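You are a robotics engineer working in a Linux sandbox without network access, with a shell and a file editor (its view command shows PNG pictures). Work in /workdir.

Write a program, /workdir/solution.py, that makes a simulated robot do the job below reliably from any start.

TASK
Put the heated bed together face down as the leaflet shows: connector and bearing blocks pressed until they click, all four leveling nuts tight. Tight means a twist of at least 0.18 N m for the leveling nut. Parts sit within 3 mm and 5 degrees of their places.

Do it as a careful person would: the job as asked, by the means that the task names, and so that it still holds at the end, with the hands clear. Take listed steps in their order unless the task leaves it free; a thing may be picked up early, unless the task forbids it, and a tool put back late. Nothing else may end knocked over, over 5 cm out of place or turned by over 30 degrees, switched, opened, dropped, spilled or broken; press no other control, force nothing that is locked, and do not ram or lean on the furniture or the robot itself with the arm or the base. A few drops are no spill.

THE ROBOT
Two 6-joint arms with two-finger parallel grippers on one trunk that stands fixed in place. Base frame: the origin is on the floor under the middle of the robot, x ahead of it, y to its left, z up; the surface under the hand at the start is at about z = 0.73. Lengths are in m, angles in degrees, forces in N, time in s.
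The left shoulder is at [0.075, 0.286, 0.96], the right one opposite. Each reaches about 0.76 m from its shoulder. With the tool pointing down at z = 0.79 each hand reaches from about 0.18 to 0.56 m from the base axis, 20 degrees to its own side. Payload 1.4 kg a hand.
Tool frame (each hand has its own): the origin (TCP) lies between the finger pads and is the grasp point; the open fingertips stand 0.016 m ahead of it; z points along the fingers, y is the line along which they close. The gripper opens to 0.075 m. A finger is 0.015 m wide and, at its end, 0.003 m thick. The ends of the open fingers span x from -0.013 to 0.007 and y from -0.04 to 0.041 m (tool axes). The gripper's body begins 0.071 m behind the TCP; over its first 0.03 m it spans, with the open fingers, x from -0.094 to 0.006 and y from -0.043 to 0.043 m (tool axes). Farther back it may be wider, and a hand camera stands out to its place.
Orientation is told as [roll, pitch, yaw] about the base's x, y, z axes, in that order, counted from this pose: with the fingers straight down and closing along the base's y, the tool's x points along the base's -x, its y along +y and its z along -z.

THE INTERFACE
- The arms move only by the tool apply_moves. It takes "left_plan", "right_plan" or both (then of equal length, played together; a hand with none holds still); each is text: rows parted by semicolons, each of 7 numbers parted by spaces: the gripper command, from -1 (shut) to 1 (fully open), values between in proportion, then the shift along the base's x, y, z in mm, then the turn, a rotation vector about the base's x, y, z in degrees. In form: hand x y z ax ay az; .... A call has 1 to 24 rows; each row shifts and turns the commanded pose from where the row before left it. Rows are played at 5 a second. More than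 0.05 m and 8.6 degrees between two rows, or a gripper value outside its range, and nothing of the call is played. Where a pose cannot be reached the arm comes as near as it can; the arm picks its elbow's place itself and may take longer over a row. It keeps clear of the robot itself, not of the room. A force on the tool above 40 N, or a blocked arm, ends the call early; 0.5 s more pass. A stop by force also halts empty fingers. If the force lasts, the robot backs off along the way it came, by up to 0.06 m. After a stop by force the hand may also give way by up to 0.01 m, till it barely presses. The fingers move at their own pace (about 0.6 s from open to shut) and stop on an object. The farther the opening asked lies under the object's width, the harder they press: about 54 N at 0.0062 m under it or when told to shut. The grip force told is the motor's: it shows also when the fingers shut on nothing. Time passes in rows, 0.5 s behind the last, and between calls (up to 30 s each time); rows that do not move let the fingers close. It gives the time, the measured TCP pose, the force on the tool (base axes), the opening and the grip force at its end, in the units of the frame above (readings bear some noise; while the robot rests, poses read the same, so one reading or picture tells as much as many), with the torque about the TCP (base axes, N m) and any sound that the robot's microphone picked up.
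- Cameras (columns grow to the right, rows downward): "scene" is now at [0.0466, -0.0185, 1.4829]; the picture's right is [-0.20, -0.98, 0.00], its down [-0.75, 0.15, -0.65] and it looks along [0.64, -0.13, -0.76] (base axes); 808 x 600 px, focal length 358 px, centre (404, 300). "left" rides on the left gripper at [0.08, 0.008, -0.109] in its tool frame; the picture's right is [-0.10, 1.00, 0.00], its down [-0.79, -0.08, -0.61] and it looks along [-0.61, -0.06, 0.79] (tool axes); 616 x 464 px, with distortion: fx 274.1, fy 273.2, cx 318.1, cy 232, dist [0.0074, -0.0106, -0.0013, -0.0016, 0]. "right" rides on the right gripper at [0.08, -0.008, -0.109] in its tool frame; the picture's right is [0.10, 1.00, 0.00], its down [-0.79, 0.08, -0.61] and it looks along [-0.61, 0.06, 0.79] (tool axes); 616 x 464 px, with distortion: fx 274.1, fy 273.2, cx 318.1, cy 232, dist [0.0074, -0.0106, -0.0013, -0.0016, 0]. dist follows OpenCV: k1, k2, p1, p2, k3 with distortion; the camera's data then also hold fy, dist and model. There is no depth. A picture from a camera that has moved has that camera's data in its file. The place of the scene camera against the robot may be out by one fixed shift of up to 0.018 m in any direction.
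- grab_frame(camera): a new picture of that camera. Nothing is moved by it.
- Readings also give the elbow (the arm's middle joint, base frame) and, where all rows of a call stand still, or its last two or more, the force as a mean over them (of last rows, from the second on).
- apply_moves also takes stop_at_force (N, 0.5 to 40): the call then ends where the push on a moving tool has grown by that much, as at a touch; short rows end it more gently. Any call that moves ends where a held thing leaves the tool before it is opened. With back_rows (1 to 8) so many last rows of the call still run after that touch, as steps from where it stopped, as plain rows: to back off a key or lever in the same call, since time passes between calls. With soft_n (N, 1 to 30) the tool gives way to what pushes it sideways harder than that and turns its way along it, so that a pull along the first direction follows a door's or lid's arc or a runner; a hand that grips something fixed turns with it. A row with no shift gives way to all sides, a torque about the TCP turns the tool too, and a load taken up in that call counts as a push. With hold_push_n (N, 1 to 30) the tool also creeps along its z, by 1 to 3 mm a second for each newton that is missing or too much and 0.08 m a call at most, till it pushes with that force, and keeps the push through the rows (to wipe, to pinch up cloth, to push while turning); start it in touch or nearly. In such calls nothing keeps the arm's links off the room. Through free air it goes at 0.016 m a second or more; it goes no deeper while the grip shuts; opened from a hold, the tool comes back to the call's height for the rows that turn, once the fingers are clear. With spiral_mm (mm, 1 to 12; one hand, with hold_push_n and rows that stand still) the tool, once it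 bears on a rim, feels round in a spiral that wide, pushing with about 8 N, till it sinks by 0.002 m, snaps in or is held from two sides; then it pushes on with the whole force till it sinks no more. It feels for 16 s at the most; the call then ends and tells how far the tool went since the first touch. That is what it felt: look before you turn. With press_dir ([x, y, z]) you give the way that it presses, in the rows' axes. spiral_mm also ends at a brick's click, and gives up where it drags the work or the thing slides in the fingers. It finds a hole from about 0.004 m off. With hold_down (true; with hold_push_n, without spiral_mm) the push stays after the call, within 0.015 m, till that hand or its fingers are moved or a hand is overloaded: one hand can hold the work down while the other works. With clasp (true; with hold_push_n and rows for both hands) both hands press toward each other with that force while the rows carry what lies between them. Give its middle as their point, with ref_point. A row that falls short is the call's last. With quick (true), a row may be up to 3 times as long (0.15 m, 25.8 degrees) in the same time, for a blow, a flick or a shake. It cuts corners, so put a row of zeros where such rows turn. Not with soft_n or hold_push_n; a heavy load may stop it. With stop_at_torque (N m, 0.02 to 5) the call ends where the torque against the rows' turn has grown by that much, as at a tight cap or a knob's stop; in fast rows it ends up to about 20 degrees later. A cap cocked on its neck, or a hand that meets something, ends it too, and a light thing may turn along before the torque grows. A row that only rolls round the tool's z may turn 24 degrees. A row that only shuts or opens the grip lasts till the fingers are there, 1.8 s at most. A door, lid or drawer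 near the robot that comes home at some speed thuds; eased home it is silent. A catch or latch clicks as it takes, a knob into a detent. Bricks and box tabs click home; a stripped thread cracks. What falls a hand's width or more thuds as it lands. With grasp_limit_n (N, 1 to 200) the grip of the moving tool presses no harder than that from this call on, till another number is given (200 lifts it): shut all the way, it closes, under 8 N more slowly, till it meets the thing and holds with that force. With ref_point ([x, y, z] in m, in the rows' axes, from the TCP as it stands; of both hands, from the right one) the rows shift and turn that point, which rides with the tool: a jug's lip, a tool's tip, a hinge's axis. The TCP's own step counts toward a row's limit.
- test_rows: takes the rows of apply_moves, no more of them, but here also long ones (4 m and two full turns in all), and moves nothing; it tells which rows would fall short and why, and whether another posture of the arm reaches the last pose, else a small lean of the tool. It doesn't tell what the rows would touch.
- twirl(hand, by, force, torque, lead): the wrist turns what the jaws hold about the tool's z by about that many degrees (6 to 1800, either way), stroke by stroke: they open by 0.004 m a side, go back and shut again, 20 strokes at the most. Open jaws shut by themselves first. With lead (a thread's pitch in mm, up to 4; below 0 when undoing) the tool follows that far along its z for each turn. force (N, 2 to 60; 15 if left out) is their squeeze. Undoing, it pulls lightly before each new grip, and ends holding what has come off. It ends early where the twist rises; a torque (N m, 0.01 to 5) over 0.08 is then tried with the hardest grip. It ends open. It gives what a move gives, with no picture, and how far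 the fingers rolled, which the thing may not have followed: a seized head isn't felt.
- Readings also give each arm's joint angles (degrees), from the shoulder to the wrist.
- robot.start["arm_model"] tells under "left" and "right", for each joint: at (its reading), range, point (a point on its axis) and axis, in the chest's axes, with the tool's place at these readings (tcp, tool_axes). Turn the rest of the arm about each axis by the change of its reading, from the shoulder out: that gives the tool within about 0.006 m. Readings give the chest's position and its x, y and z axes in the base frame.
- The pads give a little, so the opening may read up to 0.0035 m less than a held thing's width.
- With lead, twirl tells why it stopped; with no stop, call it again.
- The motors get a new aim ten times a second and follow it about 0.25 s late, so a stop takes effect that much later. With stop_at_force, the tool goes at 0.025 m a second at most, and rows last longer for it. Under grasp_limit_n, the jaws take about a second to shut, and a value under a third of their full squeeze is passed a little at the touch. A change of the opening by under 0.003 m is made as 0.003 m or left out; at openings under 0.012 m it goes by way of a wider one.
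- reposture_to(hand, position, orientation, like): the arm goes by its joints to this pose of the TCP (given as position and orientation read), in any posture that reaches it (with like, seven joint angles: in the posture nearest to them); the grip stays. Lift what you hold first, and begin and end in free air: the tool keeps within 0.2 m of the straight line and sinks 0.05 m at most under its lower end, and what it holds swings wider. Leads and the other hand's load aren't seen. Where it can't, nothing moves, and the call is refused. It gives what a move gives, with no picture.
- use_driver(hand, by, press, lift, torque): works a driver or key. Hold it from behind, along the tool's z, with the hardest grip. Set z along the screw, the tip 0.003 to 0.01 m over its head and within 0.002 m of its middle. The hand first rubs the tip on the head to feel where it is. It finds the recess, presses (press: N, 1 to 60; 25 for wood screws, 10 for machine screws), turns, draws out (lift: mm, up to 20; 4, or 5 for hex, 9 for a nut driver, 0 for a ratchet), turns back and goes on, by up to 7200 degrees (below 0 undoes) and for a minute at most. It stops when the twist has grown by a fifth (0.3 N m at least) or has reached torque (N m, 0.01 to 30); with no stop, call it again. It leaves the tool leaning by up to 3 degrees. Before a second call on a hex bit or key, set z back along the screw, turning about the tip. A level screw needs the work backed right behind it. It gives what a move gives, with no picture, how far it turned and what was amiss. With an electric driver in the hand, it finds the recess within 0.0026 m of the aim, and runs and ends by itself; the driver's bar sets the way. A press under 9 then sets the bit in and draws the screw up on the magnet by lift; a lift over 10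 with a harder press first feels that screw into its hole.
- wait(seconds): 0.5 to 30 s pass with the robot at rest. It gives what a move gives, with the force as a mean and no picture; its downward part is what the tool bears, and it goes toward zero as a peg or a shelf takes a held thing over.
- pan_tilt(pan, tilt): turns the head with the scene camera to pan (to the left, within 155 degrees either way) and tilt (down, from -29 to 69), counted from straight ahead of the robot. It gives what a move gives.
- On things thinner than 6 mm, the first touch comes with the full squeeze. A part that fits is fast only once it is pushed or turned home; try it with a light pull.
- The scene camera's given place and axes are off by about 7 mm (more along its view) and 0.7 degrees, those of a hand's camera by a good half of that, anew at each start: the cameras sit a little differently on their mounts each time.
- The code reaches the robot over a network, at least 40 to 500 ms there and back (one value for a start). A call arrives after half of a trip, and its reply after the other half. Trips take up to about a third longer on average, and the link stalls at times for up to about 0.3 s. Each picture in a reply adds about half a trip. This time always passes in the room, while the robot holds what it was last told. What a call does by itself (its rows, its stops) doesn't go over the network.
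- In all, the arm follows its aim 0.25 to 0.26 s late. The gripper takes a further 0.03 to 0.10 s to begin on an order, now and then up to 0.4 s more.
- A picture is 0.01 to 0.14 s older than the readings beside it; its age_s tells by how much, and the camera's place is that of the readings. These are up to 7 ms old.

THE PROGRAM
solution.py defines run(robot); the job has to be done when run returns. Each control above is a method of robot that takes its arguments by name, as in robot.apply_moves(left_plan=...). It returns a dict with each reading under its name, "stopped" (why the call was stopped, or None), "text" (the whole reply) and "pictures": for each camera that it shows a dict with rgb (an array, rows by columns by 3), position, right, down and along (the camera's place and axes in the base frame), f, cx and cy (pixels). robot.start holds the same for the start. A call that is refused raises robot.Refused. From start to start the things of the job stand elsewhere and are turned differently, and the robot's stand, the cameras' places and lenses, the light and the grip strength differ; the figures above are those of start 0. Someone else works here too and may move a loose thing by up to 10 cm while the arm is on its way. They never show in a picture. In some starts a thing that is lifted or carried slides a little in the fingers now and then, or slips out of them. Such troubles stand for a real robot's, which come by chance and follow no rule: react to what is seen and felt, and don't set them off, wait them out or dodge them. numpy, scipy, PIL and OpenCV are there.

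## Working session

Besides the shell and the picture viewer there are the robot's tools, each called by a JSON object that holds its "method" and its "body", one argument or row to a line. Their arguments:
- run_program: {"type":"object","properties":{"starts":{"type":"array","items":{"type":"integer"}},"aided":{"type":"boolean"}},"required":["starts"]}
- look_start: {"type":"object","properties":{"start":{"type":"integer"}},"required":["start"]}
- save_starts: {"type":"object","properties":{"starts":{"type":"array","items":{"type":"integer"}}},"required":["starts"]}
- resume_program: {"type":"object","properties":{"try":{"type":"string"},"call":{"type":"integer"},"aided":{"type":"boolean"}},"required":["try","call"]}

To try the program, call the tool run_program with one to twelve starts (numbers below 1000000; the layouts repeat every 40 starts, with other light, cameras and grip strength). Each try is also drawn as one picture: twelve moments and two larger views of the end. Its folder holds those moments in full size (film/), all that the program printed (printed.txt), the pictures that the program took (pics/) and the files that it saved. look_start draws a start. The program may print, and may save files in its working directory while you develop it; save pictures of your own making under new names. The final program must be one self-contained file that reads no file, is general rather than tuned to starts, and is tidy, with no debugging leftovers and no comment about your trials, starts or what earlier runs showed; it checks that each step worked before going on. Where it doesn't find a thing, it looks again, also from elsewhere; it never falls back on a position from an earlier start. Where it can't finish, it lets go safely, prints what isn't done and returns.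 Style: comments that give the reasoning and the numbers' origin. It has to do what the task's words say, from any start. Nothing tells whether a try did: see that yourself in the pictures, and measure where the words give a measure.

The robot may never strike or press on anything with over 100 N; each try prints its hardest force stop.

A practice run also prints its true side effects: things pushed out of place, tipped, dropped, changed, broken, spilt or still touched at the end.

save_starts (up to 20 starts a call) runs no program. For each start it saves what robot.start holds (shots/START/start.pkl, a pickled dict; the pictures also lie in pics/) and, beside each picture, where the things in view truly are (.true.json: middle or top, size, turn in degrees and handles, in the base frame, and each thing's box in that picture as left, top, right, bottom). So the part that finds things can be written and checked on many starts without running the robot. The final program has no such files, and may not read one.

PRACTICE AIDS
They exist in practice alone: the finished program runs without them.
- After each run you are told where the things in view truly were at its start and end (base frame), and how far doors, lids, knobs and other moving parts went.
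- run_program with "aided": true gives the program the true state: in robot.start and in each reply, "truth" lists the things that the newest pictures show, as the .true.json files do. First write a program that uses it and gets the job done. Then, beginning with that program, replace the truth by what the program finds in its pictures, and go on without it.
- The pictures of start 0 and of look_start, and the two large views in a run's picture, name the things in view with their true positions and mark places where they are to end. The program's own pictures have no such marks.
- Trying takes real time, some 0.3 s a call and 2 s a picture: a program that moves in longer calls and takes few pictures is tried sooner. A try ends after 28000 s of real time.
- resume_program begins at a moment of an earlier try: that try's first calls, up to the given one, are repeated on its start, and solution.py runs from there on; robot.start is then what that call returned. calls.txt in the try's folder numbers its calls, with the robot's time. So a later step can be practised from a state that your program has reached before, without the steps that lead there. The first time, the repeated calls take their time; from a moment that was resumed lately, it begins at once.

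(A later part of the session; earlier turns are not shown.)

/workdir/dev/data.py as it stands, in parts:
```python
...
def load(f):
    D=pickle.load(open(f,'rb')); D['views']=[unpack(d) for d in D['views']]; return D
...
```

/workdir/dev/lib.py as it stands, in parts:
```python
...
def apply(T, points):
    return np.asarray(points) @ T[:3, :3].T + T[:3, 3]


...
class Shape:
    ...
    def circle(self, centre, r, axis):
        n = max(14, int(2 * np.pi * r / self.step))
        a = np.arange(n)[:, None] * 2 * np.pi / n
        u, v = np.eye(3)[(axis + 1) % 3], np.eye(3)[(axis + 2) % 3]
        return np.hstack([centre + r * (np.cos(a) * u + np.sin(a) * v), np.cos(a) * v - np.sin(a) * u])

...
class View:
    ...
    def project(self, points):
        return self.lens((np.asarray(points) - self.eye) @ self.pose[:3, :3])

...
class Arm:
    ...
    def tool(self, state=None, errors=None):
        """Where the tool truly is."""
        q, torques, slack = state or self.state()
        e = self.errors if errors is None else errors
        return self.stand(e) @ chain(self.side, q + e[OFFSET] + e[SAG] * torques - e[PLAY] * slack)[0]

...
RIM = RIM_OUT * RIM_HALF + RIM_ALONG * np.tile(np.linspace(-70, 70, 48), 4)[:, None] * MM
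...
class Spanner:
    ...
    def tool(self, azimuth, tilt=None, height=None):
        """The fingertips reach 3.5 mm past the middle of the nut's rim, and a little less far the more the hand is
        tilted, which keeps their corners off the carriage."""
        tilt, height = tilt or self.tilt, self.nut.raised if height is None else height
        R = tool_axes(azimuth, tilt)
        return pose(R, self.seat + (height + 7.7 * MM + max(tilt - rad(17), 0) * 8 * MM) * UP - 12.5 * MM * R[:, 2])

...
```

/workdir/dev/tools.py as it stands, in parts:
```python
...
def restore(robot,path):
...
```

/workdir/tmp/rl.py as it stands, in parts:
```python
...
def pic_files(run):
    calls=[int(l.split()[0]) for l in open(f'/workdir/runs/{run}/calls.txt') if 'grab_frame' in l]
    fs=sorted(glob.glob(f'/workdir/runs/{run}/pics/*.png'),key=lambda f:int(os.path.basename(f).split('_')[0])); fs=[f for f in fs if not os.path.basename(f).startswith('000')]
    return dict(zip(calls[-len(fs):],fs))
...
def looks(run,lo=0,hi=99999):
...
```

View /workdir/tmp/m.jpg

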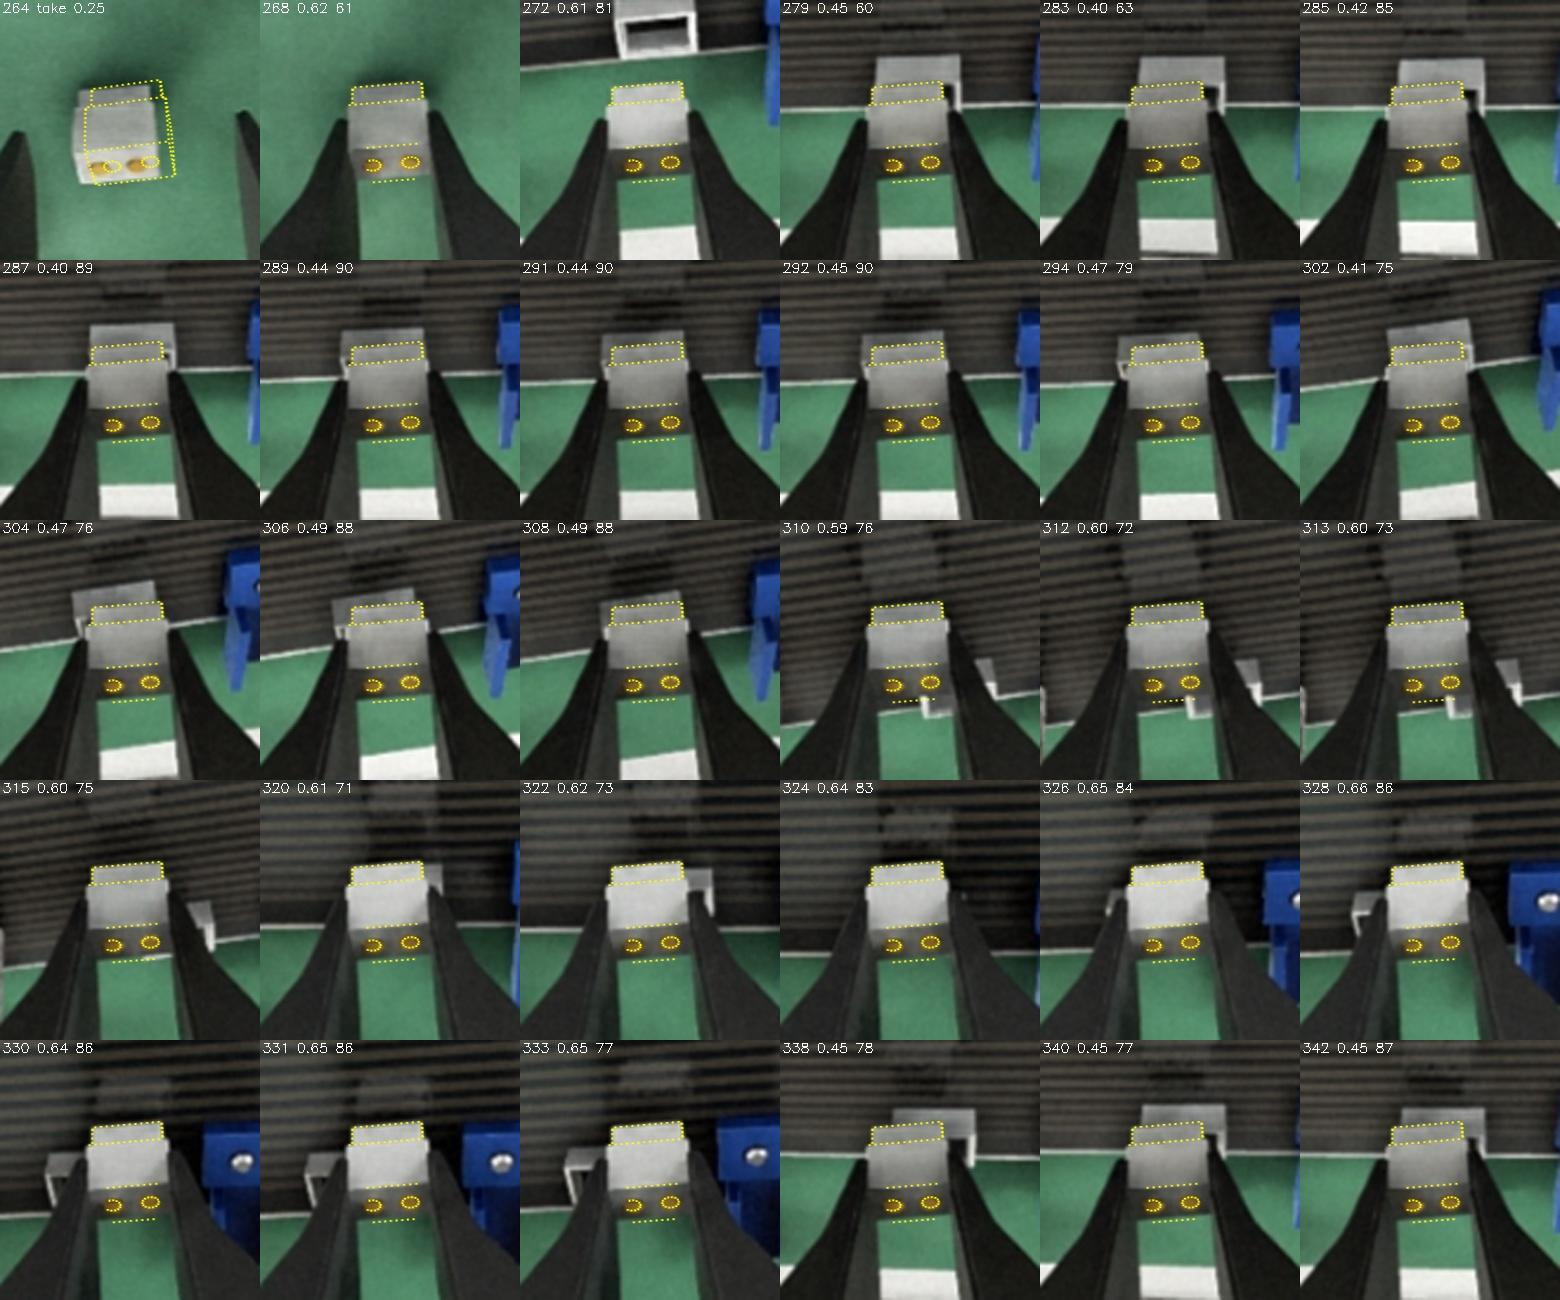

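```bash
cd /workdir; grep -n "" runs/026_start8/gauge.txt | sed -n 8,40p | cut -c1-170; cat > tmp/rimv.py <<'E'
exec(open('/workdir/tmp/rl.py').read())
run,pk=sys.argv[1],sys.argv[2]; cell=restore(None,f'runs/{pk}'); ims=[]
for n in sys.argv[3:]:
  for v in list(looks(run,int(n),int(n)))[:1]:
    im=(255*(v.picture/255)**.7).astype(np.uint8)[...,::-1].copy()
    for u in v.project(apply(cell.plate,RIM)): cv2.circle(im,tuple((u*16).round().astype(int).clip(-99999,99999)),12,(0,0,255),-1,cv2.LINE_AA,4)
    ims.append(im)
cv2.imwrite('tmp/m.jpg',np.hstack(ims))
E
timeout 60 python3 tmp/rimv.py 026_start8 025_start8/c01_201.pkl 272 279
```

```text
8:left 462.2  False 81 81 81 blur 0.82 chi 4.64 [ 0.5 -0.  -0.1  0.   0.1  0.1]
9:left 471.0  False 83 60 83 blur 0.97 chi 16.68 [-0.7 -0.1  0.1 -0.  -0.2 -0.1]
10:left 474.7  False 84 63 84 blur 1.02 chi 15.01 [-0.6 -0.2  0.2  0.  -0.2 -0.1]
11:left 476.3 S False 84 85 85 blur 6.9 chi 24.0 [ 0.3  3.2  7.1  0.1 -0.1  0.2]
12:left 480.3 S False 89 89 89 blur 6.95 chi 20.72 [1.6 2.5 6.6 0.3 0.1 0.3]
13:left 484.1 S False 87 90 90 blur 6.92 chi 16.86 [2.9 0.9 5.2 0.7 0.2 0.6]
14:left 487.9 S False 87 90 90 blur 7.01 chi 18.14 [3.5 0.6 5.5 0.7 0.3 0.6]
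15:left 487.9 S False 87 90 90 blur 7.13 chi 17.56 [3.5 0.7 5.5 0.7 0.2 0.7]
16:left 490.4  False 88 79 88 blur 2.96 chi 7.55 [-0.2 -0.9 -2.2  0.  -0.1  0.1]
17:left 499.1  False 84 75 84 blur 1.18 chi 46.28 [ 1.8 -0.2  0.5  0.1  0.3  0. ]
18:left 500.5  False 84 76 84 blur 1.04 chi 5.59 [ 0.2 -0.2  0.2  0.1  0.1 -0. ]
19:left 502.1 S False 85 88 88 blur 6.82 chi 44.33 [1.  4.3 9.6 0.1 0.1 0. ]
20:left 505.9 S False 84 88 88 blur 6.79 chi 27.4 [-1.5  3.3  7.4  0.3 -0.3  0.1]
21:left 509.7 S False 84 76 85 blur 6.37 chi 2.52 [-1.9 -0.6 -1.3  0.1 -0.5 -0.4]
22:left 513.6 S False 85 72 84 blur 6.49 chi 2.15 [-0.7  0.2  2.   0.2 -0.2  0.2]
23:left 513.6 S False 85 73 84 blur 6.61 chi 1.69 [-0.6 -1.5 -1.1  0.2 -0.4 -0. ]
24:left 516.4  False 85 75 87 blur 2.71 chi 10.19 [-2.   0.5 -0.4 -0.  -0.2  0.1]
25:left 522.5  False 81 71 81 blur 1.05 chi 27.64 [-1.1 -0.7 -1.   0.1 -0.1 -0. ]
26:left 523.9  False 81 73 81 blur 0.9 chi 12.32 [ 0.8  0.1  0.2 -0.   0.1  0. ]
27:left 525.7 S False 80 83 83 blur 6.0 chi 42.49 [ 1.3  7.2  7.5 -0.   0.1 -0. ]
28:left 529.7 S False 81 84 84 blur 6.2 chi 51.13 [ 2.4  8.   8.5 -0.2  0.2 -0.1]
29:left 533.6 S False 81 86 86 blur 6.33 chi 54.32 [ 2.7  8.3  9.2 -0.2  0.3 -0.1]
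30:left 537.4 S False 82 86 86 blur 6.48 chi 49.86 [ 2.9  7.4  9.5 -0.1  0.4 -0.1]
31:left 537.4 S False 82 86 86 blur 6.58 chi 47.72 [ 2.8  7.4  9.6 -0.1  0.4 -0.1]
32:left 540.0  False 83 77 83 blur 2.64 chi 5.28 [ 1.   1.2  0.7 -0.   0.2 -0.2]
33:left 545.6  False 85 78 85 blur 1.18 chi 54.97 [ 2.  -0.   0.4  0.   0.2  0.1]
34:left 547.0  False 84 77 83 blur 1.05 chi 8.54 [ 0.4 -0.2 -0.1  0.1  0.1 -0. ]
35:left 548.6 S False 85 87 87 blur 6.88 chi 42.73 [ 1.5  4.2  9.4  0.2  0.1 -0. ]
36:left 552.6 S False 87 89 89 blur 6.89 chi 33.64 [2.4 3.  8.5 0.3 0.1 0.3]
37:left 556.4 S False 87 90 90 blur 6.84 chi 25.06 [2.9 1.9 6.9 0.7 0.2 0.6]
38:left 560.1 S False 93 93 93 blur 6.64 chi 25.28 [1.9 2.6 7.7 0.4 0.2 0.4]
39:left 560.1 S False 93 93 93 blur 6.75 chi 24.33 [1.6 2.6 7.8 0.4 0.1 0.4]
40:left 562.9  False 90 80 89 blur 2.73 chi 4.34 [-0.9 -0.  -0.8  0.  -0.1  0. ]
```

View /workdir/tmp/m.jpg

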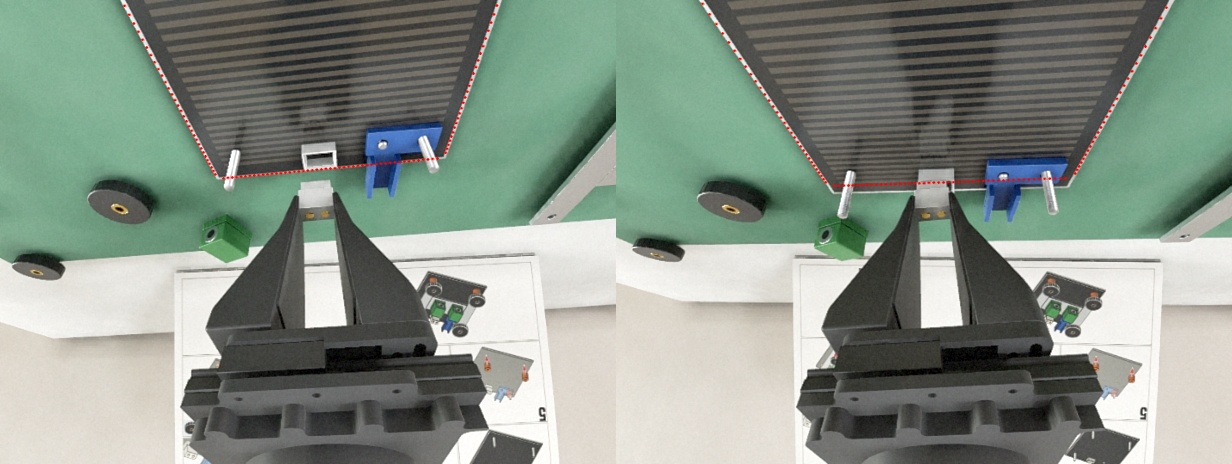

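```bash
cd /workdir; sed -n 268,286p runs/026_start8/calls.txt | tr '\n' ';'; echo; tail -n +14 runs/026_start8/glides.txt | head -14; cat runs/026_start8/pulses.txt | sed -n 18,50p; cat > tmp/q.py <<'E'
import json,glob
exec(open('/workdir/tmp/rl.py').read())
fs=pic_files('026_start8')
for n in (264,268,272,279,283,285,294,315,333): 
    f=fs[n][:-4]+'.true.json'
    print(n,os.path.exists(f), json.load(open(fs[n][:-4]+'.json'))['position'])
for v in looks('026_start8',268,300): print(v.call,v.tool[:3,3]*1e3,v.T[:3,3]*1e3,v.eye*1e3)
E
timeout 50 python3 tmp/q.py
```

```text
268 454.3 s grab_frame;269 456.2 s apply_moves;270 460.8 s apply_moves;271 462.2 s apply_moves;272 462.4 s grab_frame;273 464.3 s apply_moves;274 465.5 s apply_moves;275 467.0 s apply_moves;276 468.6 s apply_moves;277 469.8 s apply_moves;278 471.0 s apply_moves;279 471.0 s grab_frame;280 472.1 s apply_moves;281 473.5 s apply_moves;282 474.7 s apply_moves;283 474.8 s grab_frame;284 476.3 s apply_moves;285 476.3 s grab_frame;286 480.3 s apply_moves;
glide left True False [-0.1  0.6 -0.9 -0.2 -0.  -0. ] [ 0.  -6.  -0.4  6.4 -0.1 -0.1]
glide left True True [0.2 0.2 0.7 0.6 0.1 0.1] [ 74.8   0.  -13.6  90.7  12.1  -5.2]
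glide right True True [ 0.   0.4 -0.7 -0.4 -0.   0.3] [ 58.4  18.6   5.2 -30.9   4.4  -0. ]
glide right True True [ 0.1 -0.1  0.4  0.2 -0.1  0.1] [   3.7    2.2   -3.7    6.8  -11.4 -103.6]
glide right True True [-0.  -0.2  0.1 -0.1  0.  -0.1] [  0.  -20.   -2.5  24.7  -0.   89.1]
glide left True True [ 0.4  0.1  0.  -0.   0.2 -0.2] [  0.1  45.9   4.2 -33.6   0.    2. ]
glide left True True [-0.1  0.3  0.5  0.5  0.   0.1] [ 0.7  0.3  3.4 -4.8  0.2  0.5]
glide left True False [-0.   0.5 -0.3  0.  -0.   0. ] [ 0.  -2.4 -1.5  4.  -0.1 -0. ]
glide left True True [-0.   0.4  0.1 -0.1  0.1 -0.2] [ 0.   5.4  4.5 -7.2 -0.  -0. ]
glide left True False [-0.   0.3  0.2  3.8 -0.1  0.1] [  0.1  -8.2  21.4 -24.2  -0.1   0.4]
glide left True False [0.1 0.5 0.1 0.6 0.1 0.1] [ 0.1 -2.4  4.6 -5.3 -1.  -0.1]
glide left True False [-0.1  0.4 -0.4 -0.1 -0.3  0.1] [ 0.  -0.7 -0.3  0.9 -0.  -0. ]
glide left True False [0.  0.9 0.9 0.9 0.7 0.2] [-3.8  4.7 -9.9  9.8 10.4  2.3]
glide left True False [-0.1  0.5 -0.2  0.1  0.   0.2] [ 0.1 -1.3 -0.7  2.  -0.  -0. ]
aim 0 [ 0.6  0.2  0.  -0.2 -0.2  0.2] h 4.21 step [ 0. 49.  0.  0.  0.  0.]
aim 1 [ 0.   0.6  0.   0.  -0.2  0.2] h 1.94 step [ 0. 22.  0.  0.  0.  0.]
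aim 2 [-0.1  0.5  0.   0.  -0.2  0.2] h 1.76 step [ 0. 20.  0.  0.  0.  0.]
aim 3 [-0.1  0.5  0.   0.  -0.2  0.2] h 1.76 step [ 0. 20.  0.  0.  0.  0.]
aim 4 [-0.   0.5  0.   0.  -0.2  0.2] h 1.72 step [ 0. 20.  0.  0.  0.  0.]
aim 0 [-0.1  0.1  0.  -0.  -0.2  0.2] h 1.23 step [ 0. 14.  0.  0.  0.  0.]
aim 1 [ 0.2  0.2  0.   0.  -0.2  0.2] h 0.19 step [0. 0. 0. 0. 0. 0.]
aim 0 [12.9 -6.9  0.  -1.7 -2.6  0.2] h 0.79 step [   0.   79. -158. -169.   43.   19.]
aim 1 [13.4 -6.5  0.  -2.  -3.1  0.3] h 0.34 step [   0.   72. -158. -172.   60.   28.]
aim 2 [10.8 -2.3  0.  -2.  -3.3  0.2] h -5.01 step [   0.  -34. -105. -129.  107.  -18.]
aim 3 [-1.2  0.9  0.  -2.  -1.4  0.3] h 3.9 step [ 0.  0.  0. 38.  8. 37.]
aim 4 [-0.6 -1.   0.  -2.3 -1.5 -0.2] h 3.33 step [  0.   0.   0.   0. -46.   0.]
aim 5 [-0.1  0.2  0.  -2.  -1.7 -0. ] h 3.36 step [0. 0. 0. 0. 0. 0.]
aim 0 [ 2.3  0.4  0.  -0.3 -0.3  0.1] h 2.44 step [  0.   0.   0. -43.  57.   0.]
aim 1 [-2.8  1.3  0.  -0.4  0.9 -0.2] h 3.71 step [  0.   0.   0.  76. -29. -17.]
aim 2 [-0.4  0.1  0.  -0.6  0.3 -0.1] h 2.6 step [0. 0. 0. 0. 0. 0.]
aim 0 [ 0.4  0.5  0.   0.7 -0.   0.3] h 11.01 step [ 0. 87.  0.  0.  0.  0.]
aim 1 [-0.1 -3.   0.   0.4 -0.1 -0.1] h 2.27 step [  0.   0.   0. -32. -83.  10.]
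aim 2 [-0.7 -3.3  0.   0.6 -0.  -0.2] h 1.43 step [  0. -32.   0. -23. -89.   0.]
aim 3 [-2.8  2.3  0.   2.2  0.1  0.1] h 3.4 step [ 0.  0.  0. 85. 26.  0.]
aim 4 [-1.6  0.1  0.   1.7 -0.1  0. ] h 3.16 step [  0.   0.   0.  33. -37.   0.]
aim 5 [-0.9  0.9  0.   2.  -0.3  0.1] h 2.79 step [ 0.  0.  0. 29. 22.  0.]
aim 0 [ 0.   2.7  0.   2.1 -0.3  0.3] h 3.18 step [ 0.  0.  0. 31. 71.  0.]
aim 1 [ 0.2 -0.3  0.   1.3 -0.2  0.1] h 3.18 step [0. 0. 0. 0. 0. 0.]
aim 0 [-2.   0.6  0.  -0.   0.1 -0.1] h 11.43 step [  0.  92.   0.  41. -13.   0.]
aim 1 [ 0.6 -0.8  0.  -0.2 -0.4 -0.1] h 6.59 step [  0.  35.   0. -23. -13.   0.]
aim 2 [ 1.1 -0.1  0.  -0.3 -0.4 -0. ] h 3.55 step [  0.   0.   0. -23.  29.   0.]
aim 3 [-0.1 -0.4  0.  -0.4 -0.1 -0. ] h 3.59 step [0. 0. 0. 0. 0. 0.]
aim 0 [-1.3 -1.4  0.  -0.5  0.  -0.1] h 3.84 step [  0.   0.   0.   0. -72.   0.]
aim 1 [-0.5 -0.3  0.  -0.  -0.3 -0.1] h 4.07 step [0. 0. 0. 0. 0. 0.]
aim 0 [ 3.4 -2.7  0.  -0.3 -1.4  0.3] h 1.9 step [  0.   0.   0. -99.   0.  43.]
aim 1 [ 2.8 -3.4  0.  -0.1 -1.4 -0. ] h 1.26 step [   0.    0.    0. -101.  -51.   12.]
aim 2 [-0.6 -0.9  0.   0.7 -0.9 -0.1] h 2.55 step [  0.   0.   0.   0. -28.   0.]
264 False [0.3278, 0.0173, 0.8475]
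268 False [0.3274, 0.0174, 0.8467]
272 False [0.3699, 0.0409, 0.8879]
279 False [0.3595, 0.046, 0.8544]
283 False [0.3565, 0.0478, 0.8486]
285 False [0.3565, 0.0483, 0.8476]
294 False [0.3535, 0.0544, 0.8537]
315 False [0.3396, 0.0298, 0.861]
333 False [0.3852, 0.0605, 0.887]
268 [378.8 -85.5 769. ] [381.8 -89.5 742. ] [332.5  13.5 847.2]
272 [482.2  32.8 803. ] [486.4  32.4 776.1] [375.9  39.7 884.9]
279 [481.5  33.5 785. ] [488.9  32.5 758.9] [365.9  45.4 852.7]
283 [480.6  33.5 783.9] [488.9  31.7 758.4] [362.7  47.5 847.3]
285 [480.3  34.  783.2] [480.9  32.1 757.7] [354.7  48.1 846.6]
287 [478.8  37.3 782.3] [479.7  34.4 757.5] [354.2  52.2 847. ]
289 [475.6  40.8 781. ] [477.9  36.8 757.2] [353.1  53.7 847.8]
291 [474.9  41.3 780.6] [477.   36.8 757.1] [352.4  53.8 848.1]
292 [474.9  41.3 780.6] [476.9  36.8 757.1] [352.4  53.6 848.2]
294 [475.3  39.9 785. ] [483.1  38.  758.7] [359.8  54.3 851.5]
```

```bash
cd /workdir; ls; wc -l src/*.py
```

```text
build.py
dev
lg.sh
pics
res.sh
runs
shots
solution.py
src
src_v1
src_v2
start0
tmp
   186 src/10_geometry.py
   117 src/15_parts.py
   105 src/17_camera.py
   299 src/20_arm.py
   197 src/30_plate.py
   262 src/40_finding.py
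   109 src/50_moves.py
   167 src/60_cell.py
    74 src/65_survey.py
   187 src/70_grasps.py
   186 src/75_handling.py
   180 src/80_fitting.py
   146 src/85_nuts.py
   107 src/88_near.py
   146 src/90_job.py
  2468 total
```

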